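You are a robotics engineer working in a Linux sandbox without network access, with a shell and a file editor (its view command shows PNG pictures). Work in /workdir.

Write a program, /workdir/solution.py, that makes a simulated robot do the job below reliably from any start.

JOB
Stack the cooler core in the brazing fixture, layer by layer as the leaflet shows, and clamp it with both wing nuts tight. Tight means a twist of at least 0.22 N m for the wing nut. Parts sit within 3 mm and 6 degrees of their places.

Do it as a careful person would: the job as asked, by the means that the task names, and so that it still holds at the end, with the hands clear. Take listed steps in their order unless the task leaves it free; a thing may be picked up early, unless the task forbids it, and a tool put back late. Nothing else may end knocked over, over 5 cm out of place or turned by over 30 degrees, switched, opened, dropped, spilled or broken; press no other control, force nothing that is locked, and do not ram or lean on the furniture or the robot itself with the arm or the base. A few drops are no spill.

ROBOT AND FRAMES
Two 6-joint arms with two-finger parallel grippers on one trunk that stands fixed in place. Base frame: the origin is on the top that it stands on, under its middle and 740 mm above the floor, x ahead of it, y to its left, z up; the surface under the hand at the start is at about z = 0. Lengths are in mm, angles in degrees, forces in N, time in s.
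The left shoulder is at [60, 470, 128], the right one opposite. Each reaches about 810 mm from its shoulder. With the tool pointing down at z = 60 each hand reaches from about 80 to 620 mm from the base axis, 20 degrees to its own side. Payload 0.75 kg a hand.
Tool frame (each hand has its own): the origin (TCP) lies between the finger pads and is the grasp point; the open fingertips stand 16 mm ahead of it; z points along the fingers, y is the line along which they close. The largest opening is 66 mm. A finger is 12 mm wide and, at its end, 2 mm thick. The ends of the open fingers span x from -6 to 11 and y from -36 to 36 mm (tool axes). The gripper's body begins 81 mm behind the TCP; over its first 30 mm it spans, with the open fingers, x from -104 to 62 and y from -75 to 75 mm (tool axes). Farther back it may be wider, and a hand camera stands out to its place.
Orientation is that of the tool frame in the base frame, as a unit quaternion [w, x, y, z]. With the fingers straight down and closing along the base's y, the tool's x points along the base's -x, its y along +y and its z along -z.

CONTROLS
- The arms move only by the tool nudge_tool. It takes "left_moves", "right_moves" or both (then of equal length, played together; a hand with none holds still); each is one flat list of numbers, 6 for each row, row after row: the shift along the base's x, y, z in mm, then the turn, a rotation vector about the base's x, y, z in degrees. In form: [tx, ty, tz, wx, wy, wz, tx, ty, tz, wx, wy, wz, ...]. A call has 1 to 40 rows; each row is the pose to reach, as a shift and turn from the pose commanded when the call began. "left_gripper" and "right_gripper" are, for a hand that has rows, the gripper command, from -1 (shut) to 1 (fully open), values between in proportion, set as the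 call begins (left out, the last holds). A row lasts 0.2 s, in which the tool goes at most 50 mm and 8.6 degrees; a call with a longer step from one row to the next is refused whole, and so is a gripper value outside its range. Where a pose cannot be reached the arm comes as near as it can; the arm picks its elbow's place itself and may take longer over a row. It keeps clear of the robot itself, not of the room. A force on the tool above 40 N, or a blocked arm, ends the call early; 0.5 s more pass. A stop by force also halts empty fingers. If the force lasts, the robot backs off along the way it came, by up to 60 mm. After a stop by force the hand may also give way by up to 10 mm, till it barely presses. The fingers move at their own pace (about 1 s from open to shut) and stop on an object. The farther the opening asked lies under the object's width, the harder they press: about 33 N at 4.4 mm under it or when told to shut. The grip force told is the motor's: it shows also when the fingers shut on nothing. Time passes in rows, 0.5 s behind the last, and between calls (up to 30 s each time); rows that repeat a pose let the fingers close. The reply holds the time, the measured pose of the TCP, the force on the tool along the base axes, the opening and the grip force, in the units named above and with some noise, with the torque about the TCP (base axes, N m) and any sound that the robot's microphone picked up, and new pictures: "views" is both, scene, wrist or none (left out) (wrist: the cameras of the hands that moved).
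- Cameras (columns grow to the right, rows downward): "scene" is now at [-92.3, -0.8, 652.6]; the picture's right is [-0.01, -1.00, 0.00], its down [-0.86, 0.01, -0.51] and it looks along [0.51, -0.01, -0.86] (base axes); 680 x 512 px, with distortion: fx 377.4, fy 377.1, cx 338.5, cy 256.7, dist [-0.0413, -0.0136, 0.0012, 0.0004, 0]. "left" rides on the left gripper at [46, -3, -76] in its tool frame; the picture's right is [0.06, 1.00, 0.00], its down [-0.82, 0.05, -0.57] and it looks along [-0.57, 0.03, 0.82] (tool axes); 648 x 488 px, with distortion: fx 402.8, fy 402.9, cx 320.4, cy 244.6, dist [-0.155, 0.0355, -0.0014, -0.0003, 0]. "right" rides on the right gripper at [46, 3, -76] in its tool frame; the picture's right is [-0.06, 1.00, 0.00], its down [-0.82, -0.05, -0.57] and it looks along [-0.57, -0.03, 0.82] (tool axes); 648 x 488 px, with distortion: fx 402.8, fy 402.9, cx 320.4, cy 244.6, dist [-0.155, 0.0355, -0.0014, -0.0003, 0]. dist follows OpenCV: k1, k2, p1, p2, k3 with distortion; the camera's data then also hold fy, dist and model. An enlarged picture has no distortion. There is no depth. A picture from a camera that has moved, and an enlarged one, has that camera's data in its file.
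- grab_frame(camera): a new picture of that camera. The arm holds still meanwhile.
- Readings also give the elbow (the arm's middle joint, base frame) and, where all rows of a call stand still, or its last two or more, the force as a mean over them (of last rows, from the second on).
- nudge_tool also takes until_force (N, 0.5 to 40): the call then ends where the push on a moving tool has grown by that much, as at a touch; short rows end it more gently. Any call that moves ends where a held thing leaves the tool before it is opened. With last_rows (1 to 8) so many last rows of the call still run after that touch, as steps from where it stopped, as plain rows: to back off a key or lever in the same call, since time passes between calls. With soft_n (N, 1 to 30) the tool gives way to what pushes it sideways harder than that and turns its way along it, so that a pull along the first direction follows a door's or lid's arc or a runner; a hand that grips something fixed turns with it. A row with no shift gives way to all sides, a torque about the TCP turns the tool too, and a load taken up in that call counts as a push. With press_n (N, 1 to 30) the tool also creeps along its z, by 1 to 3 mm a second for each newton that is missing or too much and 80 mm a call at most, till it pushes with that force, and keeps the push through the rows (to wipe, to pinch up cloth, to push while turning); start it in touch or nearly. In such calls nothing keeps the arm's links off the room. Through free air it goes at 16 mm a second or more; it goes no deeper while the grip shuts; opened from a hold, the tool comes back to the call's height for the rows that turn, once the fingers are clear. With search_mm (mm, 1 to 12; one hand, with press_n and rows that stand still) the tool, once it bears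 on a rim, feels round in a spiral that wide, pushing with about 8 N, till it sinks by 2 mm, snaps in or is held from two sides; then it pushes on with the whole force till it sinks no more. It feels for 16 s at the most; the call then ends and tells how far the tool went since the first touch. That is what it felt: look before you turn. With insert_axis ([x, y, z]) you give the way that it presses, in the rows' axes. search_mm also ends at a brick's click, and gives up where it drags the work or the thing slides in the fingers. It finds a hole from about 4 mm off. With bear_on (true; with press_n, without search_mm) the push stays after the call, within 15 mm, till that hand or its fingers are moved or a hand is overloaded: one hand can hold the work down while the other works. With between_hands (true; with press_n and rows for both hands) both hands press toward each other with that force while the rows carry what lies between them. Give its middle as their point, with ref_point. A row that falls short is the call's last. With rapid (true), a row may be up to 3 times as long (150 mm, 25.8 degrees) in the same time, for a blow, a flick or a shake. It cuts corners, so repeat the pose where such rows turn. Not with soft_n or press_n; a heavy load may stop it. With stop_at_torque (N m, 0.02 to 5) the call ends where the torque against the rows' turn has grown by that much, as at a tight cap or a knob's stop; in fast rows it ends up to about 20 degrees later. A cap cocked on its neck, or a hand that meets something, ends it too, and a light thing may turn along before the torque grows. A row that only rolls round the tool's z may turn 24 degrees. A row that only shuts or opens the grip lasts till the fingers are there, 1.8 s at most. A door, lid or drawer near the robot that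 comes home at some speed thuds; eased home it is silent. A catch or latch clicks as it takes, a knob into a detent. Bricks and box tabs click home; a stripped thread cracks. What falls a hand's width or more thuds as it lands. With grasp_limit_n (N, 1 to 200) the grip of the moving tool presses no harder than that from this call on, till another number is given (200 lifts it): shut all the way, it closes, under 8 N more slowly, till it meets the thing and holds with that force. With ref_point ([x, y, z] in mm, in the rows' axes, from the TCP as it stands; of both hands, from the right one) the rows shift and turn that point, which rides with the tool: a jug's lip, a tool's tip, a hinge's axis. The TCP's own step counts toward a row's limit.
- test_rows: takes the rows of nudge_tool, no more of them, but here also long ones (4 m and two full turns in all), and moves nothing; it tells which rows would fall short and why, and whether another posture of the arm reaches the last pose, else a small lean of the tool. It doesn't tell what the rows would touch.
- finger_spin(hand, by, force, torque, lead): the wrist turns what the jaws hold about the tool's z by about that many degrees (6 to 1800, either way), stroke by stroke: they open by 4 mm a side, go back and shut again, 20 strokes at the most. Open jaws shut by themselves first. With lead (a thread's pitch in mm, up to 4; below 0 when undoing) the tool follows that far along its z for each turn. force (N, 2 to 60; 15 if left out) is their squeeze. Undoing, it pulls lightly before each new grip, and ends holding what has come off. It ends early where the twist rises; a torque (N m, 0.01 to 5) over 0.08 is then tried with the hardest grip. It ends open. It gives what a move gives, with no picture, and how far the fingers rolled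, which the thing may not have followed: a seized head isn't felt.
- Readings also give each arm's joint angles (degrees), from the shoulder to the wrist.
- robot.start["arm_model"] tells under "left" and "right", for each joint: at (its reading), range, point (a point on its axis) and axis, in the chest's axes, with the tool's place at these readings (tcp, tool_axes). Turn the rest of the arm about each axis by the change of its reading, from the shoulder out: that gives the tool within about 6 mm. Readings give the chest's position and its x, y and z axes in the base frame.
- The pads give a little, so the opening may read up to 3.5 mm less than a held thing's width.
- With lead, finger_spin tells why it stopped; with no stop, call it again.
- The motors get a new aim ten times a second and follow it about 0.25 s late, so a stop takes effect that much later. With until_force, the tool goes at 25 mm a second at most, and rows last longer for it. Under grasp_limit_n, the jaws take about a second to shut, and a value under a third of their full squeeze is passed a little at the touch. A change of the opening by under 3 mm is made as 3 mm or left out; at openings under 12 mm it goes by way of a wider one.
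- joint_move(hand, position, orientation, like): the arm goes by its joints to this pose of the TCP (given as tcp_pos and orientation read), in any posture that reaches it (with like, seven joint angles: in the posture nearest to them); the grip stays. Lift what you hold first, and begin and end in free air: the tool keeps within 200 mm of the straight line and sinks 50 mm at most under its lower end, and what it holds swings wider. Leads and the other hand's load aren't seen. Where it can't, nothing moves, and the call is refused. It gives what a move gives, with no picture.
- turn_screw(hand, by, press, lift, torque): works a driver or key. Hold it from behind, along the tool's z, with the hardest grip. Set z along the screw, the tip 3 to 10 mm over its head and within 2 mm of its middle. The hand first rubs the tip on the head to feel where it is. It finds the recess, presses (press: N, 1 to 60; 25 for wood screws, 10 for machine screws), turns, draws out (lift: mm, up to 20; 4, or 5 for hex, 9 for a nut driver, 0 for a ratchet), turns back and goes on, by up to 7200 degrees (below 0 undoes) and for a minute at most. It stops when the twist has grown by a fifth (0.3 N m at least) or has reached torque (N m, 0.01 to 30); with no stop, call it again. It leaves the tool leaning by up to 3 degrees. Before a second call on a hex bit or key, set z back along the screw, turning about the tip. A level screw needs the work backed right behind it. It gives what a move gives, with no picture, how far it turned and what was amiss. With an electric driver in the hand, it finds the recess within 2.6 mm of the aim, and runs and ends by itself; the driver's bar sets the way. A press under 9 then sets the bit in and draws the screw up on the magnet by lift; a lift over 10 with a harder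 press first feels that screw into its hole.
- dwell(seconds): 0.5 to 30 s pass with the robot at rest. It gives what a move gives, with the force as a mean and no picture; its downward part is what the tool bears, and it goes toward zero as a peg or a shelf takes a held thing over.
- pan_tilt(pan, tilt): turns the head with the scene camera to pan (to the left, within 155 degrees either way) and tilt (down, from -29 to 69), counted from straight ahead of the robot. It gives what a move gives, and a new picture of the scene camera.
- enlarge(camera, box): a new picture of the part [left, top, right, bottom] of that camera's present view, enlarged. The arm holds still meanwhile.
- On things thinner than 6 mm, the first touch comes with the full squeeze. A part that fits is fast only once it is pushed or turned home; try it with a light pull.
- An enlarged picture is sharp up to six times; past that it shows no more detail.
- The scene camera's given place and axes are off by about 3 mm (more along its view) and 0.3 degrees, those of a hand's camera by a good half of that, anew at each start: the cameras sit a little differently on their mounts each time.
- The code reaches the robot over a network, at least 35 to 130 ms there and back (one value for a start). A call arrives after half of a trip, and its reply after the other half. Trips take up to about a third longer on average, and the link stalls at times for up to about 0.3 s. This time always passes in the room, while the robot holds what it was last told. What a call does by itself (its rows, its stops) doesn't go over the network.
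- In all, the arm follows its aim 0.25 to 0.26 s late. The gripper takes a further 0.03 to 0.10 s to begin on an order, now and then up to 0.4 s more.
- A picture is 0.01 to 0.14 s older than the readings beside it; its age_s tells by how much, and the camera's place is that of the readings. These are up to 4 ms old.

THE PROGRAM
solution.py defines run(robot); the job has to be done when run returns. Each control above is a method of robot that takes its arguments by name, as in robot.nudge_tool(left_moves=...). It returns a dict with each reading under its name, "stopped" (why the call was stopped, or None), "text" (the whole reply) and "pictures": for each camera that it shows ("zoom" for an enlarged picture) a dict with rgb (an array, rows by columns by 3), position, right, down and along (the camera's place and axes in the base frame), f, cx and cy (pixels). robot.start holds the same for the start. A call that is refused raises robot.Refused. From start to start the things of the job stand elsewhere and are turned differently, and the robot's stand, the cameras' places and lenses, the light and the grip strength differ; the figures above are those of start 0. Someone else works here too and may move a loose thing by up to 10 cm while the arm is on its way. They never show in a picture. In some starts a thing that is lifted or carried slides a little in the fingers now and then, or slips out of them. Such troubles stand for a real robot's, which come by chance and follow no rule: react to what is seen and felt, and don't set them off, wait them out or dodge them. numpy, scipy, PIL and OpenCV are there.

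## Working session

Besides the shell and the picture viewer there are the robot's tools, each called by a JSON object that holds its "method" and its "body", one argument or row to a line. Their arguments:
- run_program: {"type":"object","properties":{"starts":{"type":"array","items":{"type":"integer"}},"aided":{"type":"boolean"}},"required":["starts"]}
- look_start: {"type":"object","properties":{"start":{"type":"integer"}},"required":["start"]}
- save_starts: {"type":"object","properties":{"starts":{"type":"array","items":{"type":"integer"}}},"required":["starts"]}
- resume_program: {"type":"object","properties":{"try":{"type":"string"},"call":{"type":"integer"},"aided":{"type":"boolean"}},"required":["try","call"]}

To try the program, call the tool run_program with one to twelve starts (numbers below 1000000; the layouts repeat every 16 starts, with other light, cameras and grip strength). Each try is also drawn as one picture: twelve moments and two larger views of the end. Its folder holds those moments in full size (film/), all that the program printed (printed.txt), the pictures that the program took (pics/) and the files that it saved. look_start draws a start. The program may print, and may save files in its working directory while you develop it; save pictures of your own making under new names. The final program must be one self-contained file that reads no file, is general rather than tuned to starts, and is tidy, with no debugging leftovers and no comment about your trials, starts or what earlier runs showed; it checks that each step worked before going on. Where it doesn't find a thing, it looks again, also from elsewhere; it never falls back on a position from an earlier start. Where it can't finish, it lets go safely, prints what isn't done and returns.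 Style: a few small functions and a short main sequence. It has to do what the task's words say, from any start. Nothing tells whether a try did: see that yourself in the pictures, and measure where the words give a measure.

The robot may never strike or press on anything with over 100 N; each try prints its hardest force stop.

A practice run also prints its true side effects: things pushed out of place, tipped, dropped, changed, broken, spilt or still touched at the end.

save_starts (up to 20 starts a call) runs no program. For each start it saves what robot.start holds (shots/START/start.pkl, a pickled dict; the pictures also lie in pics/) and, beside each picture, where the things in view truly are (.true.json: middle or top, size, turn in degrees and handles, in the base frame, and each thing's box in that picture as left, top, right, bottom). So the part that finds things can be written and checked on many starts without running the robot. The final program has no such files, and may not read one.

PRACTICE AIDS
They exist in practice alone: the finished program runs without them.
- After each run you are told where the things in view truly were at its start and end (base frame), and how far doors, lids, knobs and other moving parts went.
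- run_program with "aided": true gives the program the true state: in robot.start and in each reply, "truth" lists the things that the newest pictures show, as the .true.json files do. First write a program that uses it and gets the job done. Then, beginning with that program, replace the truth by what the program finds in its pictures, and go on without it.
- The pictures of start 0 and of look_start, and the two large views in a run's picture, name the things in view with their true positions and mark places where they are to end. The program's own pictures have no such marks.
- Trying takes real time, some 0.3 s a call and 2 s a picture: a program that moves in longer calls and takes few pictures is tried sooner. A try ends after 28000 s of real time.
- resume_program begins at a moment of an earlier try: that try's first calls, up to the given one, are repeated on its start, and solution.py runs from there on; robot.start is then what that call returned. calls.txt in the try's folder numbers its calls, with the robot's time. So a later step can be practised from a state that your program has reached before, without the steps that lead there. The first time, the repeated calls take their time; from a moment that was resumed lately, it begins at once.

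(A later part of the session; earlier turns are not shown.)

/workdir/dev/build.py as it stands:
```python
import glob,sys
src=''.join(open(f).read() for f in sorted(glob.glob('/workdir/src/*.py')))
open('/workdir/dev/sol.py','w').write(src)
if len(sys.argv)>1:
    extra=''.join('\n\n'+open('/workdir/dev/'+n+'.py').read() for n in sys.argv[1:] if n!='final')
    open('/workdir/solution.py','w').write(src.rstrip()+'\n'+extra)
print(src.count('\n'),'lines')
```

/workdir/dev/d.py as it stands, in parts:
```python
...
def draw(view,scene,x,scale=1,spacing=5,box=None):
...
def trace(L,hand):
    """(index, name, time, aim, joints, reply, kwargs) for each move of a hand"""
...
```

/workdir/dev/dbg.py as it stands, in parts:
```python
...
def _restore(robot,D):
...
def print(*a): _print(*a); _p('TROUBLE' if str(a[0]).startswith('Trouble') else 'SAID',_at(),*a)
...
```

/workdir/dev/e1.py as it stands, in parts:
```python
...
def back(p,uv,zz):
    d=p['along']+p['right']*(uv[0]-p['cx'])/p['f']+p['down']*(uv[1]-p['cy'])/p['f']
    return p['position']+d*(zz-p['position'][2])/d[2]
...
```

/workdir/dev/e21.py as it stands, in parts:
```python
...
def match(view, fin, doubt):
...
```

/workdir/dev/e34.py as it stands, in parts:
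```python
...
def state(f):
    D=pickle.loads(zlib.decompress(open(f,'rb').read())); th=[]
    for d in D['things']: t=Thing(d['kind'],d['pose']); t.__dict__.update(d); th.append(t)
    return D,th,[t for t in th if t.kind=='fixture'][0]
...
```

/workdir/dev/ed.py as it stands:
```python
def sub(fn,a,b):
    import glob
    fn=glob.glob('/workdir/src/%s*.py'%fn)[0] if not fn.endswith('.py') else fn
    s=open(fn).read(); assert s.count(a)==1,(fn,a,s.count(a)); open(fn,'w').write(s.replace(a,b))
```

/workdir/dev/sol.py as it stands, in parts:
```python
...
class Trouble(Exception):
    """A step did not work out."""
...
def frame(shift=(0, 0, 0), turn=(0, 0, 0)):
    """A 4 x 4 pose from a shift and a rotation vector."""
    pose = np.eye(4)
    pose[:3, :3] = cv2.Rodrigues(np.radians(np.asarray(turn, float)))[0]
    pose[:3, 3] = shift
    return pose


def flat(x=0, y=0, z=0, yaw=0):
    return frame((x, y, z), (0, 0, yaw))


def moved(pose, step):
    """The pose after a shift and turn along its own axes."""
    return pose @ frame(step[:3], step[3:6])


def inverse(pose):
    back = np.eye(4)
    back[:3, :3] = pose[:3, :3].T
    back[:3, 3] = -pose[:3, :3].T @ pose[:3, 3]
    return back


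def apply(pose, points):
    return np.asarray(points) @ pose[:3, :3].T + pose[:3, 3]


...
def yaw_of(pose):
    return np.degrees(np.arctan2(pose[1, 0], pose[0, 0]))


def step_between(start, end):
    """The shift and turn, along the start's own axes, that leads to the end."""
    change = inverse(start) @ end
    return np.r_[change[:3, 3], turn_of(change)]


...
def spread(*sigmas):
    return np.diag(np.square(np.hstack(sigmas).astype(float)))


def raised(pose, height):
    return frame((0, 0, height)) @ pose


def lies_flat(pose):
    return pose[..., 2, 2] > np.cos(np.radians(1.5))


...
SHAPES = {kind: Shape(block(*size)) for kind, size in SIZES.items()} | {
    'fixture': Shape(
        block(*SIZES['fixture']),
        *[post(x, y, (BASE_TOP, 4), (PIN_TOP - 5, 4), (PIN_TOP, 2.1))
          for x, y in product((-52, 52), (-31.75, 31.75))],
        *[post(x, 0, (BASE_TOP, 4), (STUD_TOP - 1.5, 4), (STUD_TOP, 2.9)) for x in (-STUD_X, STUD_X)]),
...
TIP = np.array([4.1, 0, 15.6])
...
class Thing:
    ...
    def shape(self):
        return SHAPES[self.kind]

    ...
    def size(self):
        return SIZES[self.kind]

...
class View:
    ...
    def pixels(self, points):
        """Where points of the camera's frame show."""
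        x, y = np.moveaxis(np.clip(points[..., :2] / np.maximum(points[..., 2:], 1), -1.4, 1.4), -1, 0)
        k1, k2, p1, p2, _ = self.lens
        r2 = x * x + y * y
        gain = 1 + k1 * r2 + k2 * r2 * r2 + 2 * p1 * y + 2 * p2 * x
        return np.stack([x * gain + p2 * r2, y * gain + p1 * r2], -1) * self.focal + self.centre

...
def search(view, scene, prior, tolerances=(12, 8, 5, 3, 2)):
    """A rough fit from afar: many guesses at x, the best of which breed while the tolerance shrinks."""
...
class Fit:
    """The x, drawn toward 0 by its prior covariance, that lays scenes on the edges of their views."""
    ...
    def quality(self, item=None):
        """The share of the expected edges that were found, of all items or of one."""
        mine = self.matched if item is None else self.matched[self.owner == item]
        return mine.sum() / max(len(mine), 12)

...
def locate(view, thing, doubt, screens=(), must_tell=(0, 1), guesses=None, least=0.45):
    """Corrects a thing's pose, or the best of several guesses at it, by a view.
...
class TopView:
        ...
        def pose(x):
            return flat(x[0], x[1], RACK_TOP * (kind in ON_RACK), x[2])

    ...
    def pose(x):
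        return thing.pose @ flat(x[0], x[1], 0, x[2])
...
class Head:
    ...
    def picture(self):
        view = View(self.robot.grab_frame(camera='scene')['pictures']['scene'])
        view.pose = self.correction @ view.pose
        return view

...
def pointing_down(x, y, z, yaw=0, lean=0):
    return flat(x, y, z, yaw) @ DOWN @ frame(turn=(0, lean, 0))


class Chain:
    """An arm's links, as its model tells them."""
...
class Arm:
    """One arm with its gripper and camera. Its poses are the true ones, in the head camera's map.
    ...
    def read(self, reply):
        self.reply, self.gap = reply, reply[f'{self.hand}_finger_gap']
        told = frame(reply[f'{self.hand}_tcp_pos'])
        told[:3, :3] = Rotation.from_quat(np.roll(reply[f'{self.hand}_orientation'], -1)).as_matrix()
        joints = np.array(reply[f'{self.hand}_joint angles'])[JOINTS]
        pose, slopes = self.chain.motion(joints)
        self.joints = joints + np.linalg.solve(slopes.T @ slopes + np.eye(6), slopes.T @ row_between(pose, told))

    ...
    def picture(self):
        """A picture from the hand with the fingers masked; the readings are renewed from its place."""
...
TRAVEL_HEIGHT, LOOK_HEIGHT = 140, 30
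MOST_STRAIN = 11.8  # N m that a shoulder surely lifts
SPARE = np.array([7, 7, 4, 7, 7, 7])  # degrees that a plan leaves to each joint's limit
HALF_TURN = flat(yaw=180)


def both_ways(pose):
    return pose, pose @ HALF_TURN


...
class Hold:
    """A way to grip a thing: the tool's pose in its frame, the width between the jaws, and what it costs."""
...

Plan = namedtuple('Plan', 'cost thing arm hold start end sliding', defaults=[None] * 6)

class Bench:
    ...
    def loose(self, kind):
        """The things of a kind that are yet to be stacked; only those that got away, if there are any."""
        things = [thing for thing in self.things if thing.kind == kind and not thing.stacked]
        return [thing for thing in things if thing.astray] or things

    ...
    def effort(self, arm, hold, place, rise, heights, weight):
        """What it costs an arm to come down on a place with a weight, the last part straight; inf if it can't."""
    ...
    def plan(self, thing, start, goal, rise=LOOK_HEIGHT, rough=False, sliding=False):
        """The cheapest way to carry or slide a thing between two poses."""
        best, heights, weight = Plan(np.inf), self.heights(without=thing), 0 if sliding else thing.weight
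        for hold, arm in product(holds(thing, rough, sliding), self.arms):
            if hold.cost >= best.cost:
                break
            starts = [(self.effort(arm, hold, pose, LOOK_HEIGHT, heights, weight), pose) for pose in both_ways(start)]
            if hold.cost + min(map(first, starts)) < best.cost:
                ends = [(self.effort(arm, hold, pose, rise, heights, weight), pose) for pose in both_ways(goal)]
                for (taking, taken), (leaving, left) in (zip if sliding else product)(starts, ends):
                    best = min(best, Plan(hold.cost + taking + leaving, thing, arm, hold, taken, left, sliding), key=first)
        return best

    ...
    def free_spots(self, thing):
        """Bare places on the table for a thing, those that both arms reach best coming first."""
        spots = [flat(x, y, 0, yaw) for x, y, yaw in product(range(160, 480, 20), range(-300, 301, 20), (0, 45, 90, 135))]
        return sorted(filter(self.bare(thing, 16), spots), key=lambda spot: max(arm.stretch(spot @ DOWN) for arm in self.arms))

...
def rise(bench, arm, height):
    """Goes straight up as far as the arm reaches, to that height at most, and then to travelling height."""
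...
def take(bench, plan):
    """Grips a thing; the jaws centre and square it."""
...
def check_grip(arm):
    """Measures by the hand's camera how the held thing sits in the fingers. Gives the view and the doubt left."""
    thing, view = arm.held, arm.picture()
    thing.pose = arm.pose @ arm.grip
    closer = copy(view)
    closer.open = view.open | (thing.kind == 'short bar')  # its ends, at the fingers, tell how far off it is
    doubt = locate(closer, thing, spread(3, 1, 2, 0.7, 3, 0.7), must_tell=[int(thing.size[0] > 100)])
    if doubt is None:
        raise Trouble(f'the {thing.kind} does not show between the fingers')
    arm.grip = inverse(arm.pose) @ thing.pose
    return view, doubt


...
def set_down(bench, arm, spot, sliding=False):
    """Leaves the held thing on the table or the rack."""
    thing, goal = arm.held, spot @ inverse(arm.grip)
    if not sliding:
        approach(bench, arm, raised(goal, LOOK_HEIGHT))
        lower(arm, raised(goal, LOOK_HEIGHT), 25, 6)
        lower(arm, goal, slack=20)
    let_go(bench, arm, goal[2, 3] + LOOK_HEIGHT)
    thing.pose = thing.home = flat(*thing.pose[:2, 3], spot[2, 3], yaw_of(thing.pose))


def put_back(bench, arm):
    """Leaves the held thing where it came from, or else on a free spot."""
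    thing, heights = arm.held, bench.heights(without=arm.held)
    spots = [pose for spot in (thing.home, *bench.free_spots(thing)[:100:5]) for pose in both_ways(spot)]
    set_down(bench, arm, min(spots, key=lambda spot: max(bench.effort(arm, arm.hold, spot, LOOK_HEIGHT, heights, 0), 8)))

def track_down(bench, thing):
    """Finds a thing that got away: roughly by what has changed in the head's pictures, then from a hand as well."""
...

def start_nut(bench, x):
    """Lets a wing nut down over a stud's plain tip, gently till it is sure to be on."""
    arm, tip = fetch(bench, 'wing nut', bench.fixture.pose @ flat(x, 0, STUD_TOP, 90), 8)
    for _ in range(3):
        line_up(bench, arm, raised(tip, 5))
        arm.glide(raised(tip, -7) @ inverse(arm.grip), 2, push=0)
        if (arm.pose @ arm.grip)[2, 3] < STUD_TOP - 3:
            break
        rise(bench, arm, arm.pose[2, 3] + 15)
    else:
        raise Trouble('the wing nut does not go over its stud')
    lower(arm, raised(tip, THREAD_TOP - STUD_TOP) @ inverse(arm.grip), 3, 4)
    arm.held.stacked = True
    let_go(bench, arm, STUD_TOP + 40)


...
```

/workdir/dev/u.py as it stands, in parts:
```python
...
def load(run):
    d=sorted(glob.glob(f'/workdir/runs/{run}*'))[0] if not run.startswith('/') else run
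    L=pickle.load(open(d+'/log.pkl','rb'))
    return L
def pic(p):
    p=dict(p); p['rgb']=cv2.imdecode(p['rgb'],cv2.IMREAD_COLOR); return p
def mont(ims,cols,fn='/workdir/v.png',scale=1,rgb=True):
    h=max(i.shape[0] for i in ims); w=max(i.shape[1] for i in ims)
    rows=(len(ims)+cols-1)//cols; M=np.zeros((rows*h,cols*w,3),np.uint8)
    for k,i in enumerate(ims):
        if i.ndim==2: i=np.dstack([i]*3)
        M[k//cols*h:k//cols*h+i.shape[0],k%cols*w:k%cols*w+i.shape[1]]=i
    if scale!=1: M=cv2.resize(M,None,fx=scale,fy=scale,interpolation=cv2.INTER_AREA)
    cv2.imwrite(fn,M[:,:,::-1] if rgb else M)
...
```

```bash
cd /workdir/dev; cat > e50.py <<'E'
import pickle,glob,re,sys
import numpy as np
for d in sorted(glob.glob('../runs/04[58]_*')+glob.glob('../runs/039_*')+['../runs/035_start213']):
    try: T=open(d+'/trace.txt',errors='replace').read().split('\n'); L=pickle.load(open(d+'/log.pkl','rb'))
    except Exception as e: continue
    for i,l in enumerate(T):
        m=re.match(r' take (\w+) wing nut',l)
        if not m: continue
        h=m.group(1); qs=[]; c0=c1=None; fx=''
        for l2 in T[i+1:i+40]:
            if l2.startswith(('==',' take','TROUBLE')): end=l2[:8]; break
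            if l2.startswith(' took'): c0=int(re.search(r'@(\d+)',l2).group(1))
            if 'check_grip' in l2: qs.append(re.search(r'q ([\d.]+)',l2).group(1)); c1=int(re.search(r'@(\d+)',l2).group(1))
            if 'check_aim' in l2: fx=re.search(r'q ([\d./]+)',l2).group(1)
        if c0 is None or c1 is None: continue
        g=[(k,L[k][2].get(h+'_finger_gap')) for k in range(c0,min(c1+9,len(L)))]
        print(d[8:],h[0],' '.join(qs),'fx',fx,' '.join(('|' if k==c1 else '' if v is None else '%.1f'%v) for k,v in g if k>c1-2 or k==c0))
E
python3 e50.py
```

```text
035_start213 r 0.90 0.91 fx 0.97/78 37.1 36.7 | 36.7 36.7 36.7 36.7 47.5 47.5 47.5 47.5
035_start213 r 0.45 fx  38.5 36.4 |   36.4 36.4 36.4 36.4 36.4 47.2
035_start213 r 0.93 0.91 fx 0.90/73 37.1 36.7 | 36.7 36.4 36.4 36.4 36.4 36.4 36.4 36.4
035_start213 r 0.25 fx  38.5 30.2 | 30.2 30.2 30.2 30.2 30.2 41.4 41.4 41.4
035_start213 r 0.69 0.72 fx 0.79/70 37.4 37.4 | 37.4 37.4 37.4 37.1 37.1 10.8 22.0 22.0
035_start213 l 0.86 0.87 fx 0.87/56 38.5 38.5 | 38.5 38.5 38.5 38.5 38.5 49.7 49.7 49.7
039_start220 r 0.95 0.97 fx 0.88/48 37.0 37.0 | 37.0 37.0 37.0 47.9 47.9 47.9 47.9 47.9
039_start220 l 0.89 0.94 fx 0.81/44 37.0 37.0 | 37.0 37.0 37.0 47.9 47.9 47.9 47.9 47.9
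039_start222 r 0.87 0.93 fx 0.96/41 37.1 37.1 | 37.1 37.1 37.1 47.9 47.9 47.9 47.9 47.9
039_start222 l 0.89 0.95 fx 0.96/47 37.1 37.1 | 37.1 37.1 36.7 36.7 47.6 47.6 47.6 47.6
039_start223 r 0.92 0.91 fx 0.97/48 39.1 39.1 | 39.1 39.1 39.1 49.9 49.9 49.9 49.9 49.9
039_start223 l 0.95 0.95 fx 0.86/29 39.1 39.1 | 38.0 37.0 37.0 48.1 48.1 48.1 48.1 48.1
039_start224 r 0.96 0.95 fx 0.94/40 37.2 37.2 | 37.2 37.2 37.0 48.2 48.2 48.2 48.2 48.2
039_start224 l 0.97 0.97 fx 0.96/41 38.9 38.9 | 38.9 38.9 38.9 38.9 50.1 50.1 50.1 50.1
039_start225 r 0.91 0.91 fx 0.94/50 39.2 39.2 | 39.2 39.2 39.0 39.0 50.0 50.0 50.0 50.0
039_start225 l 0.90 0.91 fx 0.83/44 37.2 37.2 | 37.2 37.0 36.4 36.4 47.4 47.4 47.4 47.4
039_start227 r 0.96 0.95 fx 0.92/34 39.1 39.1 | 39.1 39.1 37.3 37.3 48.2 48.2 48.2 48.2
039_start227 l 0.96 0.97 fx 0.95/45 38.9 38.9 | 38.9 38.9 38.9 38.9 38.9 37.3 37.3 48.2
039_start228 r 0.91 0.94 0.96 fx 0.92/45 37.1 37.1 | 37.1 37.1 37.1 37.1 48.0 48.0 48.0 48.0
039_start228 l 0.91 0.95 fx 0.74/41 37.1 37.1 | 37.1 37.1 37.1 37.1 48.0 48.0 48.0 48.0
039_start229 r 0.94 0.96 fx 0.91/56 37.4 37.4 | 37.4 37.0 37.0 47.9 47.9 47.9 47.9 47.9
039_start229 r 0.88 0.91 fx 0.96/53 39.1 38.2 | 38.2 38.2 38.2 38.2 37.2 37.2 37.2 48.1
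039_start230 r 0.95 0.97 fx 0.91/36 38.9 38.9 | 38.9 38.9 38.9 37.1 37.1 48.1 48.1 48.1
039_start230 l 0.91 0.92 fx 0.88/46 38.9 38.9 | 38.9 37.1 37.1 48.1 48.1 48.1 48.1 48.1
039_start231 r 0.86 0.88 fx 0.89/48 37.8 37.0 | 37.0 37.0 37.0 37.0 36.4 36.4 47.6 47.6
039_start231 l 0.91 0.94 fx 0.87/44 37.2 37.2 | 37.2 37.2 37.2 48.0 48.0 48.0 48.0 48.0
045_start240 r 0.92 0.95 fx 0.93/37 37.1 37.1 | 37.1 37.1 36.7 36.7 47.9 47.9 47.9 47.9
045_start240 l 0.91 0.92 fx 0.80/44 38.8 37.1 | 37.1 36.4 36.4 47.6 47.6 47.6 47.6 47.6
045_start241 r 0.91 0.93 fx 0.94/48 38.8 38.8 | 38.8 38.8 38.8 49.8 49.8 49.8 49.8 49.8
045_start241 l 0.89 0.93 fx 0.93/44 37.0 37.0 | 36.8 36.8 36.8 47.8 47.8 47.8 47.8 47.8
045_start242 r 0.77 0.86 fx 0.78/52 38.9 38.0 | 38.0 38.0 38.0 37.4 37.4 48.4 48.4 48.4
045_start242 r 0.88 0.93 fx 0.99/50 38.9 38.0 | 38.0 38.0 38.0 38.0 36.8 36.8 47.8 47.8
045_start243 r 0.92 0.90 fx 0.97/50 39.0 39.0 | 39.0 37.8 37.7 37.7 48.7 48.7 48.7 48.7
045_start243 l 0.95 0.96 fx 0.94/50 39.0 39.0 | 39.0 39.0 37.2 37.2 48.2 48.2 48.2 48.2
045_start244 r 0.96 0.94 fx 0.84/43 39.1 39.1 | 39.1 39.1 39.1 39.1 39.1 50.1 50.1 50.1
045_start244 l 0.96 0.97 fx 0.96/46 37.2 37.2 | 37.2 37.2 37.0 37.0 37.0 48.0 48.0 48.0
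045_start245 r 0.95 0.95 fx 0.94/50 39.1 39.1 | 39.1 39.1 39.1 39.1 39.1 37.2 37.2 48.2
045_start245 r 0.91 0.93 0.91 0.96 fx 0.88/69 39.0 39.0 | 39.0 39.1 39.0 50.1 50.1 50.1 50.1 50.1
045_start246 r 0.98 0.99 fx 0.83/42 38.9 38.9 | 37.6 37.6 37.6 48.6 48.6 48.6 48.6 48.6
045_start246 l 0.90 0.94 fx 0.92/44 37.2 37.2 | 37.2 37.2 37.2 37.2 48.2 48.2 48.2 48.2
045_start247 r 0.97 0.95 fx 0.82/42 39.0 39.0 | 39.0 39.0 39.0 39.0 39.0 49.9 49.9 49.9
045_start247 l 0.65 0.74 fx 0.93/45 37.2 36.6 | 36.6 36.6 36.6 34.2 31.9 31.8 42.8 42.9
045_start248 r 0.90 0.88 fx 0.89/47 38.9 38.9 | 38.9 38.9 38.9 38.9 49.9 49.9 49.9 49.9
045_start248 l 0.87 0.89 fx 0.81/41 38.9 38.9 | 38.9 38.9 38.9 38.9 38.9 37.1 37.1 48.1
045_start249 r 0.93 0.96 fx 0.91/49 38.6 38.6 | 38.6 37.1 37.1 48.0 48.0 48.0 48.0 48.0
045_start249 l 0.97 0.93 fx 0.89/45 37.1 37.1 | 37.1 37.1 36.7 36.7 48.0 48.0 48.0 48.0
045_start250 r 0.91 0.95 fx 0.93/48 39.1 39.1 | 39.1 39.1 39.1 50.2 50.2 50.2 50.2 50.2
045_start250 l 0.91 0.95 fx 0.98/46 39.1 39.1 | 39.1 39.1 39.1 50.2 50.2 50.2 50.2 50.2
045_start251 r 0.87 0.89 fx 0.92/41 39.2 39.2 | 39.2 39.2 37.1 37.1 48.2 48.2 48.2 48.2
045_start251 l 0.94 0.97 fx 0.87/53 39.2 39.2 | 39.2 39.2 37.1 37.1 48.2 48.2 48.2 48.2
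048_start252 r 0.92 0.94 fx 0.92/43 38.9 38.9 | 38.9 38.9 38.9 37.1 37.1 48.1 48.1 48.1
048_start252 l 0.66 0.70 fx 0.93/42 39.1 37.7 | 37.7 37.7 37.7 37.7 32.5 15.4 26.4 26.4
048_start253 r 0.85 0.88 0.87 fx 0.95/35 38.9 38.1 | 38.1 37.0 37.0 47.9 47.9 47.9 47.9 47.9
048_start253 l 0.91 0.91 fx 0.88/47 38.9 38.9 | 38.9 38.9 38.9 37.0 37.0 47.9 47.9 47.9
048_start254 r 0.96 0.99 fx 0.93/45 37.3 37.3 | 37.0 37.0 37.0 37.0 37.0 36.7 36.7 47.8
048_start254 l 0.93 0.93 fx 0.84/49 39.2 39.2 | 39.2 39.2 38.9 37.0 37.0 48.1 48.1 48.1
048_start255 r 0.94 0.94 0.95 fx 0.94/56 39.0 39.0 | 39.0 39.0 39.0 50.0 50.0 50.0 50.0 50.0
048_start255 l 0.93 0.93 fx 0.92/45 39.0 39.0 | 39.0 39.0 39.0 39.0 39.0 50.0 50.0 50.0
048_start256 r 0.93 0.93 fx 0.89/51 39.2 39.2 | 39.2 39.2 39.2 50.0 50.0 50.0 50.0 50.0
048_start256 l 0.92 0.97 fx 0.76/42 39.2 39.2 | 39.2 39.2 39.2 50.0 50.0 50.0 50.0 50.0
048_start257 r 0.96 0.95 fx 0.88/35 39.0 39.0 | 39.0 39.0 39.0 50.0 50.0 50.0 50.0 50.0
048_start257 l 0.92 0.96 fx 1.00/41 39.0 39.0 | 39.0 39.0 39.0 50.0 50.0 50.0 50.0 50.0
048_start258 r 0.92 0.93 fx 0.95/53 38.8 38.8 | 38.8 38.8 38.8 50.0 50.0 50.0 50.0 50.0
048_start258 r 0.92 0.92 fx 0.92/61 38.8 38.8 | 38.8 38.8 38.8 38.8 38.8 37.4 37.4 48.3
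048_start259 r 0.95 0.95 fx 0.87/45 37.0 37.0 | 37.0 37.0 37.0 37.0 37.2 37.0 48.0 48.0
048_start259 l 0.86 0.90 fx 0.81/48 38.9 38.9 | 38.9 38.9 37.2 37.2 48.2 48.2 48.2 48.2
048_start260 r 0.88 0.89 fx 0.95/46 39.0 39.0 | 39.0 39.0 39.0 39.0 37.8 37.1 37.1 48.4
048_start260 l 0.93 0.95 fx 0.83/40 37.1 37.1 | 37.1 37.1 37.1 37.1 48.0 48.0 48.0 48.0
048_start261 r 0.91 0.93 fx 0.96/46 39.1 39.1 | 39.1 39.1 39.1 50.0 50.0 50.0 50.0 50.0
048_start261 r 0.86 0.88 0.93 fx 1.00/49 38.9 37.9 | 38.1 36.5 36.5 47.6 47.6 47.6 47.6 47.6
048_start262 r 0.95 0.96 fx 0.92/51 38.9 38.9 | 38.9 38.9 38.9 38.9 35.4 35.4 35.4 46.4
048_start262 l 0.92 0.92 fx 0.76/48 37.3 37.3 | 35.1 35.1 35.1 46.2 46.2 46.2 46.2 46.2
048_start263 r 0.94 0.94 fx 0.89/48 39.0 39.0 | 39.0 39.0 39.0 49.9 49.9 49.9 49.9 49.9
048_start263 l 0.93 0.91 fx 0.92/49 36.9 36.9 | 36.9 36.9 36.9 47.8 47.8 47.8 47.8 47.8
```

```bash
cd /workdir; cat src/30_vision.py | sed -n 95,228p; cat dev/e34.py dev/d.py | head -60
```

```text
            owner.append(np.full(len(points), k))
            tangents.append(along @ pose[:3, :3].T)
    own, owner, tangents = np.vstack(own), np.concatenate(owner), np.vstack(tangents)

    def in_camera(items):
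        poses = np.array([pose for _, pose, _ in items])[owner]
        return np.einsum('nij,nj->ni', poses[:, :3, :3], own) + poses[:, :3, 3]

    points = in_camera(items)
    seen = view.sees(view.pixels(points)) & (points[:, 2] > 20)
    for shape, pose, _ in items:
        back = inverse(pose)
        seen[seen] = ~shape.hides(back[:3, 3], apply(back, points[seen]))
    own, owner, points = own[seen], owner[seen], points[seen]
    pixels = view.pixels(points)
    normals = (view.pixels(points + 0.1 * tangents[seen]) - pixels)[:, ::-1] * (-1, 1)
    normals /= np.linalg.norm(normals, axis=1, keepdims=True) + 1e-9
    slopes = np.stack([(view.pixels(in_camera(scene(x + step))) - pixels) / 0.01 for step in np.eye(len(x)) / 100], -1)
    return pixels, normals, slopes, owner


def search(view, scene, prior, tolerances=(12, 8, 5, 3, 2)):
    """A rough fit from afar: many guesses at x, the best of which breed while the tolerance shrinks."""
    size = len(prior)
    pixels, normals, slopes, _ = expected_edges(view, scene, np.zeros(size), 8)
    if len(pixels) < 10:
        return np.zeros(size)
    random = np.random.default_rng(0)
    some = random.permutation(len(pixels))[:300]
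    pixels, normals, slopes = pixels[some], normals[some], slopes[some]
    direction = np.round(np.arctan2(normals[:, 1], normals[:, 0]) / np.pi * 8).astype(int) % 8
    stiffness, effect = np.linalg.inv(prior), np.einsum('nij,nik->jk', slopes, slopes) / len(slopes)
    guesses = random.normal(size=(4000, size)) @ np.linalg.cholesky(prior).T * 1.3
    sharp = view.edge_maps()
    for tolerance in tolerances:
        maps = softened(sharp, tolerance)
        jitter = np.linalg.cholesky(np.linalg.inv(effect * size / tolerance ** 2 + 4 * stiffness))
        for _ in range(2):
            shifts = (guesses @ slopes.reshape(-1, size).T).reshape(len(guesses), -1, 2)
            at = np.clip(pixels + shifts + 0.5, 0, view.size - 1).astype(int)
            merit = maps[direction, at[..., 1], at[..., 0]].mean(1) - 0.003 * (guesses @ stiffness * guesses).sum(1)
            best = guesses[np.argsort(-merit)[:80]]
            guesses = np.vstack([best, np.repeat(best, 20, 0) + random.normal(size=(1600, size)) @ jitter.T])
    return best[0]


class Fit:
    """The x, drawn toward 0 by its prior covariance, that lays scenes on the edges of their views."""

    def __init__(self, shots, prior, guess=None, reaches=(5, 3, 3)):
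        self.x = np.zeros(len(prior)) if guess is None else guess
        stiffness = np.linalg.inv(prior)
        for reach in reaches:
            rows = [self.measure(view, scene, reach) for view, scene in shots]
            slopes, offsets, clear, self.owner = (np.concatenate(part) for part in zip(*rows))
            step = np.zeros(len(prior))
            for _ in range(6):
                weights = clear / (1 + ((offsets - slopes @ step) / (0.3 * reach)) ** 2) ** 2 / 4
                information = slopes.T @ (slopes * weights[:, None]) + stiffness
                step = np.linalg.solve(information, slopes.T @ (weights * offsets) - stiffness @ self.x)
            self.x = self.x + step
        self.covariance = np.linalg.inv(information)
        self.matched, self.slopes = clear * (np.abs(offsets - slopes @ step) < 0.6 * reach), slopes

    def measure(self, view, scene, reach):
        pixels, normals, slopes, owner = expected_edges(view, scene, self.x, 7)
        offsets, clear = view.nearest_edges(pixels, normals, reach) if len(pixels) else (owner, owner)
        return np.einsum('ni,nij->nj', normals, slopes), offsets, clear, owner

    def quality(self, item=None):
        """The share of the expected edges that were found, of all items or of one."""
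        mine = self.matched if item is None else self.matched[self.owner == item]
        return mine.sum() / max(len(mine), 12)

    def support(self, unknowns):
        """The least share that was found of the edges that tell one of these unknowns."""
        telling = self.slopes[:, unknowns] ** 2
        return (self.matched @ telling / (telling.sum(0) + 1)).min()


def crest_match(view, kind, pose, doubt):
    """Shifts a fin in its plane till its crests cover the bright stripes that show. Gives how well, and the pose."""
    (axis, count), size = CRESTS[kind], SIZES[kind]
    order, cell = [axis, 1 - axis, 2], size[axis] / (count + 0.5) / 12
    comb = np.zeros((12 * count - 11, round(size[1 - axis] / cell)), np.float32)
    comb[::12] = 1
    across, along = ((np.arange(length + 80) - (length + 79) / 2) * cell for length in comb.shape)
    points = np.stack(np.broadcast_arrays(across[:, None], along, size[2]), -1)[..., order]
    pixels = view.pixels(apply(inverse(view.pose) @ pose, points))
    tone, seen = np.log(view.colours(pixels).mean(2) + 25), view.sees(pixels)
    stripes = cv2.dilate(tone - (np.roll(tone, 6, 0) + np.roll(tone, -6, 0)) / 2, np.ones((3, 1))) * seen
    usual = np.maximum(cv2.dilate(cv2.blur(cv2.dilate(stripes, np.ones((13, 1))), (15, 25)), np.ones((25, 25))), 0.1)
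    merit = cv2.matchTemplate(np.float32((np.clip(stripes / usual, 0, 1) - 0.35) * seen), comb, cv2.TM_CCORR)
    merit /= 0.65 * max((seen[40:-40, 40:-40] * comb).sum(), comb.sum() / 4)
    shifts = (np.indices(merit.shape).reshape(2, -1).T[:, order[:2]] - 40) * cell
    merit = merit.ravel() - 0.002 * (shifts ** 2 / np.diag(doubt)[:2]).sum(1)
    return merit.max(), pose @ flat(*shifts[merit.argmax()])


def locate_fin(view, fin, doubt):
    """Corrects a fin's pose in its plane by its crests, whose edges are too alike to fit. Tells whether it shows."""
    merit, pose = max((crest_match(view, fin.kind, fin.pose @ flat(yaw=yaw), doubt)
                       for yaw in np.arange(-10, 10.1, 0.5) if yaw ** 2 <= 4 * doubt[5, 5]), key=first)
    if merit > 0.35:
        fin.pose = pose
    return merit > 0.35


def locate(view, thing, doubt, screens=(), must_tell=(0, 1), guesses=None, least=0.45):
    """Corrects a thing's pose, or the best of several guesses at it, by a view.

    Gives the doubt that is left, or None if the thing doesn't show there.
    """
    if thing.kind in CRESTS and (lies_flat(thing.pose) or not thing.astray):
        return doubt if locate_fin(view, thing, doubt) else None
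    back = inverse(view.pose)
    screens = [(other.shape, back @ other.pose, 0) for other in screens if other is not thing]

    def merit(fit):
        return fit.quality() + sum(fit.support([unknown]) for unknown in must_tell)

    def fitted(pose):
        def scene(x):
            return [(thing.shape, back @ moved(pose, x), 1), *screens]
        fits = [Fit([(view, scene)], doubt, guess) for guess in (search(view, scene, doubt), None)]
        if thing.kind == 'long bar' and 0 in must_tell:  # its small ends count for little in the search
            rest = max(fits, key=merit).x[1:]
            fits += [Fit([(view, scene)], doubt, np.r_[x, rest]) for x in np.linspace(-2, 2, 11) * np.sqrt(doubt[0, 0])]
        return max(fits, key=merit), pose
    fit, pose = max(map(fitted, guesses or [thing.pose]), key=lambda entry: entry[0].quality())
    if fit.quality() < least or fit.support(must_tell) < 0.25:
        return None
    thing.pose = moved(pose, fit.x)
    return fit.covariance
from d import *
import zlib,re
exec(open('dbg.py').read().split('def _unpack')[1].join(['def _unpack','']).split('def _save')[0])
def state(f):
    D=pickle.loads(zlib.decompress(open(f,'rb').read())); th=[]
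    for d in D['things']: t=Thing(d['kind'],d['pose']); t.__dict__.update(d); th.append(t)
    return D,th,[t for t in th if t.kind=='fixture'][0]
if __name__=='__main__':
  rows=[]
  for run in sorted(glob.glob('/workdir/runs/035_start*')):
    done=set()
    for f in sorted(glob.glob(run+'/state_shortbar_*.z'),key=lambda f:int(f.split('_')[-1][:-2])):
        D,th,fx=state(f); st=[t for t in th if t.stacked]
        if len(st) not in(3,11) or len(st) in done: continue
        done.add(len(st)); v=_unpack(D['before'][1]); v.open[:]=1; z=17 if len(st)==3 else 40
        xs,ys=np.meshgrid(np.arange(-85,85,1/6),np.arange(-6,6,1/2))
        im=v.colours(v.pixels(apply(inverse(v.pose)@fx.pose,np.dstack([xs,ys-12,0*xs+z+10])))); im=np.clip(255*(im/255)**.8,0,255).astype(np.uint8)
        im=np.hstack([im[:,:250],im[:,-250:]]); im=cv2.resize(im,None,fx=2,fy=1.3); cv2.putText(im,run[-3:],(0,14),0,.5,(255,0,0),1)
        for x in (-69.5+1,69.5+1): c=int((x+85)*12) if x<0 else int(1000-(85-x)*12); im[:8,c]=(255,0,0)
        rows.append(im)
  mont(rows,1)
import numpy as np, cv2, pickle, glob, sys, time
from u import load,pic,mont,plot
from sol import *
import sol
def draw(view,scene,x,scale=1,spacing=5,box=None):
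    im=view.image.copy(); im[view.open==0]*=(1,.7,.7); im=np.clip(im*min(2.0,max(1,110/im.mean())),0,255).astype(np.uint8)
    im=cv2.resize(im,None,fx=scale,fy=scale,interpolation=cv2.INTER_CUBIC)
    p,n,_,o=expected_edges(view,scene,x,spacing)
    if len(p):
        e,c=view.nearest_edges(p,n,2)
        for u,ee,cc in zip(p,e,c): cv2.circle(im,tuple(np.round(((u+.5)*scale-.5)*16).astype(int)),11,(0,255,0) if abs(ee)<1.2 and cc>.4 else (255,0,0),-1,cv2.LINE_AA,4)
    if box is not None: im=im[int(box[1]*scale):int(box[3]*scale),int(box[0]*scale):int(box[2]*scale)]
    return im
def tiles(i):
    L=load('00%d_start%d'%(4 if i<8 else 5,i))
    return [View(pic(r['pictures']['zoom'])) for n,k,r,c in L if n=='enlarge'],[r['truth'] for n,k,r,c in L if n=='pan_tilt'][0]
NAMES={'thick side plate':'thick plate','thin parting sheet':'thin sheet'}
def true_things(tr):
    out=[]
    for t in tr:
        k=NAMES.get(t['name'],t['name'])
        if k in SIZES: out.append(Thing(k,flat(*t['centre'][:2],t['foot_top_z'][0],t['yaw']+(90 if k=='wing nut' else 0))))
    return out
class Fake:
    def test_rows(s,**k): return {'text':'body'}
    def __init__(s,L): s.start=dict(L[0][2]); s.start['pictures']={k:pic(v) for k,v in s.start['pictures'].items()}
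def trace(L,hand):
    """(index, name, time, aim, joints, reply, kwargs) for each move of a hand"""
    a=Arm(Fake(L),hand); cmd=a.chain.pose(a.joints); out=[]; aim=a.joints
    for i,(n,k,r,_) in enumerate(L):
        if 'refused' in r or hand+'_tcp_pos' not in r: continue
        if n=='joint_move' and k['hand']==hand: cmd=frame(k['position']); cmd[:3,:3]=Rotation.from_quat(np.roll(k['orientation'],-1)).as_matrix()
        elif hand+'_moves' in k:
            row=np.array(k[hand+'_moves'][-6:]); c=frame(turn=row[3:])@cmd; c[:3,3]=cmd[:3,3]+row[:3]; cmd=c
        elif n!='dwell': continue
        a.read(r); aim=a.chain.solve(cmd,a.joints); out.append((i,n,r['time'],aim,a.joints,r,k))
    return out
```

```bash
cd /workdir/dev; python3 build.py; cat > e51.py <<'E'
from e34 import *
from types import SimpleNamespace as NS
def arm_at(run,call,hand):
    L=load(run)
    fs=sorted(glob.glob('/workdir/runs/%s/state_*.z'%run),key=lambda f:int(f.split('_')[-1][:-2]))
    f=[f for f in fs if int(f.split('_')[-1][:-2])>call][0]
    D,th,fx=state(f); d=[d for d in D['arms'] if d['hand']==hand][0]
    a=Arm.__new__(Arm); a.__dict__.update(d); a.chain=Chain(D['start']['arm_model'][hand],D['start']['chest position'])
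    k=max(k for k in range(call+1) if hand+'_tcp_pos' in L[k][2]); a.read(L[k][2])
    a.robot=NS(grab_frame=lambda camera:{'pictures':{hand:pic(L[call][2]['pictures'][hand])}})
    return a,th,fx,L
if __name__=='__main__':
  ims=[]
  for run,call,hand in (('048_start252',749,'left'),('035_start213',898,'right'),('045_start247',None,'left'),('048_start255',None,'left')):
    if call is None: call=int(re.findall(r'@(\d+) check_grip/hand wing nut',open('/workdir/runs/%s/trace.txt'%run,errors='replace').read())[-1])
    a,th,fx,L=arm_at(run,call,hand); v=a.picture()
    P=a.pose@inverse(Hold('wing nut',0,0).pose); back=inverse(v.pose); best=[]
    for lean in range(-40,41,10):
      for roll in(-10,0,10):
        g=P@frame((0,0,13),(roll,lean,0))@frame((0,0,-13))
        sc=lambda x,g=g:[(SHAPES['wing nut'],back@moved(g,x),1)]
        dbt=spread(3,1,3,4,5,4)
        f=Fit([(v,sc)],dbt,search(v,sc,dbt)); best.append((f.quality(),step_between(P@flat(z=13),moved(g,f.x)@flat(z=13)),sc,f.x))
    best.sort(key=lambda e:-e[0])
    print(run,call,[('%.2f'%b[0],b[1].round(1)) for b in best[:3]])
    c=v.pixels(apply(back@P,np.array([[0,0,10.]])))[0]
    ims.append(draw(v,best[0][2],best[0][3],2,5,(c[0]-130,c[1]-80,c[0]+130,c[1]+80))[:318,:518])
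  mont(ims,2)
E
python3 e51.py; cat u.py | head -30
```

```text
1852 lines
048_start252 749 [('0.95', array([-0.7, -0.8,  1.7, -6.1, -1.1, -0.7])), ('0.95', array([-0.7, -0.8,  1.7, -6.2, -1.8, -0.9])), ('0.92', array([-0.4, -0.7,  1.6, -6.8,  0.6, -0.4]))]
035_start213 898 [('0.96', array([ 6.1,  0.5,  2.1,  4.3, -1.2, -1.2])), ('0.96', array([ 6. ,  0.5,  2.2,  3.7, -0.3, -1.5])), ('0.93', array([6. , 0.4, 2.2, 6.3, 0.4, 0.7]))]
045_start247 766 [('0.89', array([ 0.7, -0.3,  2.9, -2.4,  1.6,  1.9])), ('0.88', array([ 0.5, -0.3,  3. , -2.4,  0.1,  1.5])), ('0.87', array([ 0.3, -0. ,  3.6, -6.3,  0.6,  0. ]))]
048_start255 885 [('0.94', array([ 0. , -0.1, -0.7, -0. , -0.1,  0. ])), ('0.93', array([-0. , -0.1, -0.7, -0.2, -0.5,  0. ])), ('0.93', array([ 0.1, -0.1, -0.9, -0. ,  0.3,  0.1]))]
import numpy as np, cv2, pickle, glob, sys
from scipy.spatial.transform import Rotation as Rot
np.set_printoptions(precision=2,suppress=True,linewidth=200)
def load(run):
    d=sorted(glob.glob(f'/workdir/runs/{run}*'))[0] if not run.startswith('/') else run
    L=pickle.load(open(d+'/log.pkl','rb'))
    return L
def pic(p):
    p=dict(p); p['rgb']=cv2.imdecode(p['rgb'],cv2.IMREAD_COLOR); return p
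def mont(ims,cols,fn='/workdir/v.png',scale=1,rgb=True):
    h=max(i.shape[0] for i in ims); w=max(i.shape[1] for i in ims)
    rows=(len(ims)+cols-1)//cols; M=np.zeros((rows*h,cols*w,3),np.uint8)
    for k,i in enumerate(ims):
        if i.ndim==2: i=np.dstack([i]*3)
        M[k//cols*h:k//cols*h+i.shape[0],k%cols*w:k%cols*w+i.shape[1]]=i
    if scale!=1: M=cv2.resize(M,None,fx=scale,fy=scale,interpolation=cv2.INTER_AREA)
    cv2.imwrite(fn,M[:,:,::-1] if rgb else M)
def plot(panels,fn='/workdir/v.png',W=1200,H=200):
    M=np.full((H*len(panels),W,3),255,np.uint8); cols=[(200,0,0),(0,120,255),(0,160,0),(160,0,160),(0,0,0)]
    for k,ys in enumerate(panels):
        lo=min(np.min(y) for y in ys); hi=max(np.max(y) for y in ys)+1e-9
        for y,c in zip(ys,cols):
            P=np.c_[60+np.arange(len(y))*(W-70)/max(1,len(y)-1),k*H+H-12-(np.array(y)-lo)/(hi-lo)*(H-24)].astype(np.int32)
            cv2.polylines(M,[P],False,c,1,cv2.LINE_AA)
            for p in P: cv2.circle(M,tuple(p),2,c,-1)
        cv2.putText(M,'%.2f'%hi,(0,k*H+16),0,.45,(0,0,0)); cv2.putText(M,'%.2f'%lo,(0,k*H+H-8),0,.45,(0,0,0)); cv2.line(M,(0,k*H),(W,k*H),(0,0,0))
    cv2.imwrite(fn,M)
```

View /workdir/v.png

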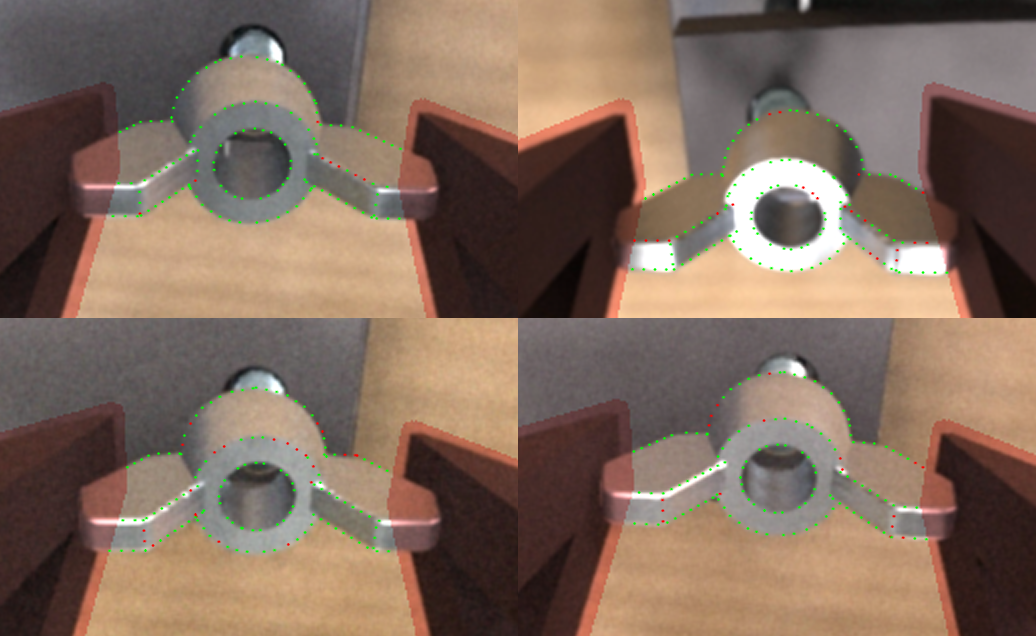

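```bash
cd /workdir; cat > dev/e52.py <<'E'
import glob,re
rows=[]
for f in sorted(glob.glob('/workdir/runs/0[34]*/trace.txt')):
    if int(f.split('/')[-2][:3])<33: continue
    T=open(f,errors='replace').read().split('\n')
    for i,l in enumerate(T):
        m=re.match(r' take (\w+) ([a-z ]+) \[.*cost ([\d.]+)',l)
        if m and float(m.group(3))>25:
            nxt=[x for x in T[i+1:] if x.startswith((' took','TROUBLE'))]
            rows.append((float(m.group(3)),f.split('/')[-2],m.group(2),nxt[0][:90] if nxt else ''))
for r in sorted(rows): print(*r)
E
python3 dev/e52.py; grep -n "def take_stock" -A45 src/40_survey.py
```

```text
25.7 035_start218 wing nut TROUBLE @885 t1707 Trouble: the right arm was stopped: stopped in row 3 (right hand): the 
26.3 035_start218 wing nut TROUBLE @848 t1617 Trouble: the right arm was stopped: stopped in row 4 (right hand): the 
29.1 039_start223 pressure bar  took gap 28.1 force 30.1 @781 t1572
90.8 035_start219 thin sheet  took gap 53.5 force 9.7 @280 t604
536.5 048_start252 wing nut TROUBLE @881 t1686 Trouble: the left arm was stopped: stopped in row 6 (left hand): the fo
558.5 048_start252 wing nut TROUBLE @1034 t2040 Trouble: the left arm was stopped: stopped in row 7 (left hand): the f
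563.5 048_start252 wing nut TROUBLE @994 t1949 Trouble: the left arm was stopped: stopped in row 6 (left hand): the fo
618.5 048_start252 wing nut TROUBLE @840 t1592 Trouble: the left arm was stopped: stopped in row 7 (left hand): the fo
628.5 048_start252 wing nut TROUBLE @1074 t2132 Trouble: the left arm was stopped: stopped in row 7 (left hand): the f
639.5 048_start252 wing nut TROUBLE @918 t1772 Trouble: the left hand met something 8 mm too early.
644.5 048_start252 wing nut TROUBLE @800 t1502 Trouble: the left hand met something 8 mm too early.
654.5 048_start252 wing nut TROUBLE @954 t1858 Trouble: the left hand met something 8 mm too early.
143:def take_stock(top, things):
144-    """Adds those things to a list that it lacks and that show in a top view, the big ones first."""
145-    for thing in things:
146-        top.explain(thing)
147-    for group in (SIZES.keys() - SMALL, SMALL, SMALL):
148-        found = [Thing(kind, top.settle(kind, place))
149-                 for kind in sorted(group & set(missing(things))) for place in top.proposals(kind)]
150-        while found := [t for t in found if t.kind in missing(things) and top.merit(t.kind, t.pose) > 0.45]:
151-            best = max(found, key=lambda t: top.merit(t.kind, t.pose))
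152-            found.remove(best)
153-            if top.merit(best.kind, best.pose) + sharpen(top.views, best) > 1.25:
154-                things.append(best)
155-                top.explain(best)
156-    return things
157-
158-
159-def head_shots(views, things, poses):
160-    """The views that show one of the things, each with its scene; poses(x) gives the map's and the things'."""
161-    def scene(view):
162-        def items(x):
163-            world, places = poses(x)
164-            back = inverse(view.pose) @ world
165-            return [(thing.shape, back @ place, 1) for thing, place in zip(things, places)]
166-        return items
167-    middles = np.array([thing.pose[:3, 3] for thing in things])
168-    return [(view, scene(view)) for view in views
169-            if view.margin(view.pixels(apply(inverse(view.pose), middles))).max() > -40]
170-
171-
172-def sharpen(views, thing):
173-    """Shifts and turns a thing on its support till its edges fit; gives the share of them that was found."""
174-    def pose(x):
175-        return thing.pose @ flat(x[0], x[1], 0, x[2])
176-    shots = head_shots(views, [thing], lambda x: (np.eye(4), [pose(x)]))
177-    if not shots:
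178-        return 0
179-    fit = Fit(shots, spread(2, 2, 3), reaches=(3, 2, 2))
180-    thing.pose = pose(fit.x)
181-    return fit.quality()
182-
183-
184-class Head:
185-    """The scene camera. It keeps one aim, so that all its pictures share one error."""
186-
187-    TILES = [(left, top, left + 240, top + 181) for top in (108, 282) for left in (10, 220, 430)]
188-
```

```bash
cd /workdir/dev; cp -r ../src src_048; cat > p24.py <<'E'
from ed import sub
sub('60','''MOST_STRAIN = 11.8  # N m that a shoulder surely lifts
''','''MOST_STRAIN = 11.8  # N m that a shoulder surely lifts
MOST_COST = 120  # a dearer plan would run the fingers into something
MOST_LEAN = {1: 42, -1: 52}  # with the hand's camera on top and underneath
''')
sub('60',"best, heights, weight = Plan(np.inf),","best, heights, weight = Plan(MOST_COST),")
sub('60','''Plan = namedtuple(''','''def lying_holds(nut):
    """Holds across the wing tips of a nut on its side. The best lean to its top, as the hand can then turn it farthest."""
    wings, top = nut.pose[:3, 1], nut.pose[:3, 2]
    pivot = flat(*apply(nut.pose, (0, 0, 15)), np.degrees(np.arctan2(-wings[0], wings[1])))
    pivot = max(both_ways(pivot), key=lambda pose: pose[:3, 0] @ top)
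    tilt = np.degrees(np.arctan2(pivot[:3, 0] @ top, top[2]))
    height = pivot[2, 3] - apply(nut.pose, nut.shape.points)[:, 2].min() + 2
    for way, lean in product((1, -1), range(-20, 51, 5)):
        hold, sine, cosine = Hold(nut.kind, 0, 0), np.sin(np.radians(lean)), np.cos(np.radians(lean))
        hold.pose = (inverse(nut.pose) @ pivot @ pointing_down(0, 0, 0, 90 - 90 * way, way * lean)
                     @ frame((0, 0, (height - 5.15 * abs(sine)) / cosine) - TIP))
        hold.cost = ((tilt - lean - MOST_LEAN[-way]) / 12) ** 2 + (lean / 20) ** 2 + (15 * wings[2] * sine) ** 2
        yield hold


Plan = namedtuple(''')
sub('70','''    thing.pose = thing.home = flat(*thing.pose[:2, 3], spot[2, 3], yaw_of(thing.pose))


def put_back(bench, arm):
    """Leaves the held thing where it came from, or else on a free spot."""
    thing, heights = arm.held, bench.heights(without=arm.held)
    spots = [pose for spot in (thing.home, *bench.free_spots(thing)[:100:5]) for pose in both_ways(spot)]
''','''    thing.pose = thing.home = flat(*thing.pose[:2, 3], spot[2, 3] * lies_flat(spot), yaw_of(thing.pose))
    thing.astray = not lies_flat(spot)


def put_back(bench, arm):
    """Leaves the held thing where it came from, or else on a free spot, as upright as the hand can lean."""
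    thing, heights, tool = arm.held, bench.heights(without=arm.held), inverse(arm.grip)
    lean = np.degrees(np.arctan2(tool[2, 0], -tool[2, 2]))
    tipped = frame(turn=tool[:3, 1] * (np.clip(lean, -MOST_LEAN[-1], MOST_LEAN[1]) - lean))
    tipped = raised(tipped, -apply(tipped, thing.shape.points)[:, 2].min())
    spots = [pose @ tipped for spot in (thing.home, *bench.free_spots(thing)[:100:5]) for pose in both_ways(spot)]
''')
sub('70','''    doubt = locate(closer, thing, spread(3, 1, 2, 0.7, 3, 0.7), must_tell=[int(thing.size[0] > 100)])
''','''    play = spread(3, 1, 2, 4, 3, 1.5) if thing.kind == 'wing nut' else spread(3, 1, 2, 0.7, 3, 0.7)
    doubt = locate(closer, thing, play, must_tell=[int(thing.size[0] > 100)])
''')
sub('80','''def start_nut(bench, x):
    """Lets a wing nut down over a stud's plain tip, gently till it is sure to be on."""
''','''def stand_up(bench, nut):
    """Turns a wing nut that lies on its side back onto its foot, in several goes if need be."""
    for _ in range(3):
        if nut.pose[2, 2] > 0.7:
            return
        heights, here = bench.heights(without=nut), nut.pose
        plan = min((Plan(hold.cost + bench.effort(arm, hold, here, LOOK_HEIGHT, heights, 0), nut, arm, hold, here, here)
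                    for hold, arm in product(lying_holds(nut), bench.arms)), key=first)
        if plan.cost > MOST_COST:
            raise Trouble('no arm gets at the wing nut that lies on its side')
        take(bench, plan)
        rise(bench, plan.arm, plan.arm.pose[2, 3] + LOOK_HEIGHT)
        put_back(bench, plan.arm)
        track_down(bench, nut)


def start_nut(bench, x):
    """Lets a wing nut down over a stud's plain tip, gently till it is sure to be on."""
    for nut in bench.loose('wing nut'):
        stand_up(bench, nut)
''')
E
python3 p24.py; python3 build.py; cat > e53.py <<'E'
from e34 import *
from types import SimpleNamespace as NS
exec('def _restore'+open('dbg.py').read().split('def _restore')[1].split('def _tip')[0]); _B=[0]
def bench(f):
    D=pickle.loads(zlib.decompress(open(glob.glob('/workdir/runs/'+f)[0],'rb').read()))
    return _restore(NS(test_rows=lambda **k:{'text':'body'}),D)
if __name__=='__main__':
  for f in('048_start252/state_nut_786.z','035_start218/state_nut_830.z'):
    b=bench(f); nut=b.loose('wing nut')[0]; H=b.heights(without=nut); t=time.time()
    for a in b.arms: a.asked={}; a.gap=66
    P=sorted(((h.cost+b.effort(a,h,nut.pose,30,H,0),a,h) for h,a in product(lying_holds(nut),b.arms)),key=first)
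    print(f,time.time()-t,nut.pose[:3,3],nut.pose[:3,2],nut.pose[:3,1])
    for c,a,h in P[:4]: T=nut.pose@h.pose; print(' %.1f %.1f'%(c,h.cost),a.hand,apply(T,TIP),T[:3,2],'lean %.0f'%np.degrees(np.arctan2(T[2,0],-T[2,2])))
    for (c,_,h),a in product([P[0],[p for p in P if (nut.pose@p[2].pose)[:3,1]@(nut.pose@P[0][2].pose)[:3,1]<0][0]],b.arms):
        tool=h.pose; lean=np.degrees(np.arctan2(tool[2,0],-tool[2,2])); tp=frame(turn=tool[:3,1]*(np.clip(lean,-52,42)-lean)); tp=raised(tp,-apply(tp,nut.shape.points)[:,2].min())
        S=[p@tp for s in (nut.home,*b.free_spots(nut)[:100:5]) for p in both_ways(s)]
        E=np.array([b.effort(a,h,s,30,H,0) for s in S]); print(a.hand,'lean %.0f tilt %.0f'%(lean,np.degrees(np.arccos(tp[2,2]))),np.sort(E)[:12], (E<8).sum(),len(E))
E
python3 e53.py
```

```text
1892 linesTraceback (most recent call last):
  File "/workdir/dev/e53.py", line 9, in <module>
    b=bench(f); nut=b.loose('wing nut')[0]; H=b.heights(without=nut); t=time.time()
  File "/workdir/dev/e53.py", line 6, in bench
    return _restore(NS(test_rows=lambda **k:{'text':'body'}),D)
  File "<string>", line 5, in _restore
NameError: name '_unpack' is not defined
```

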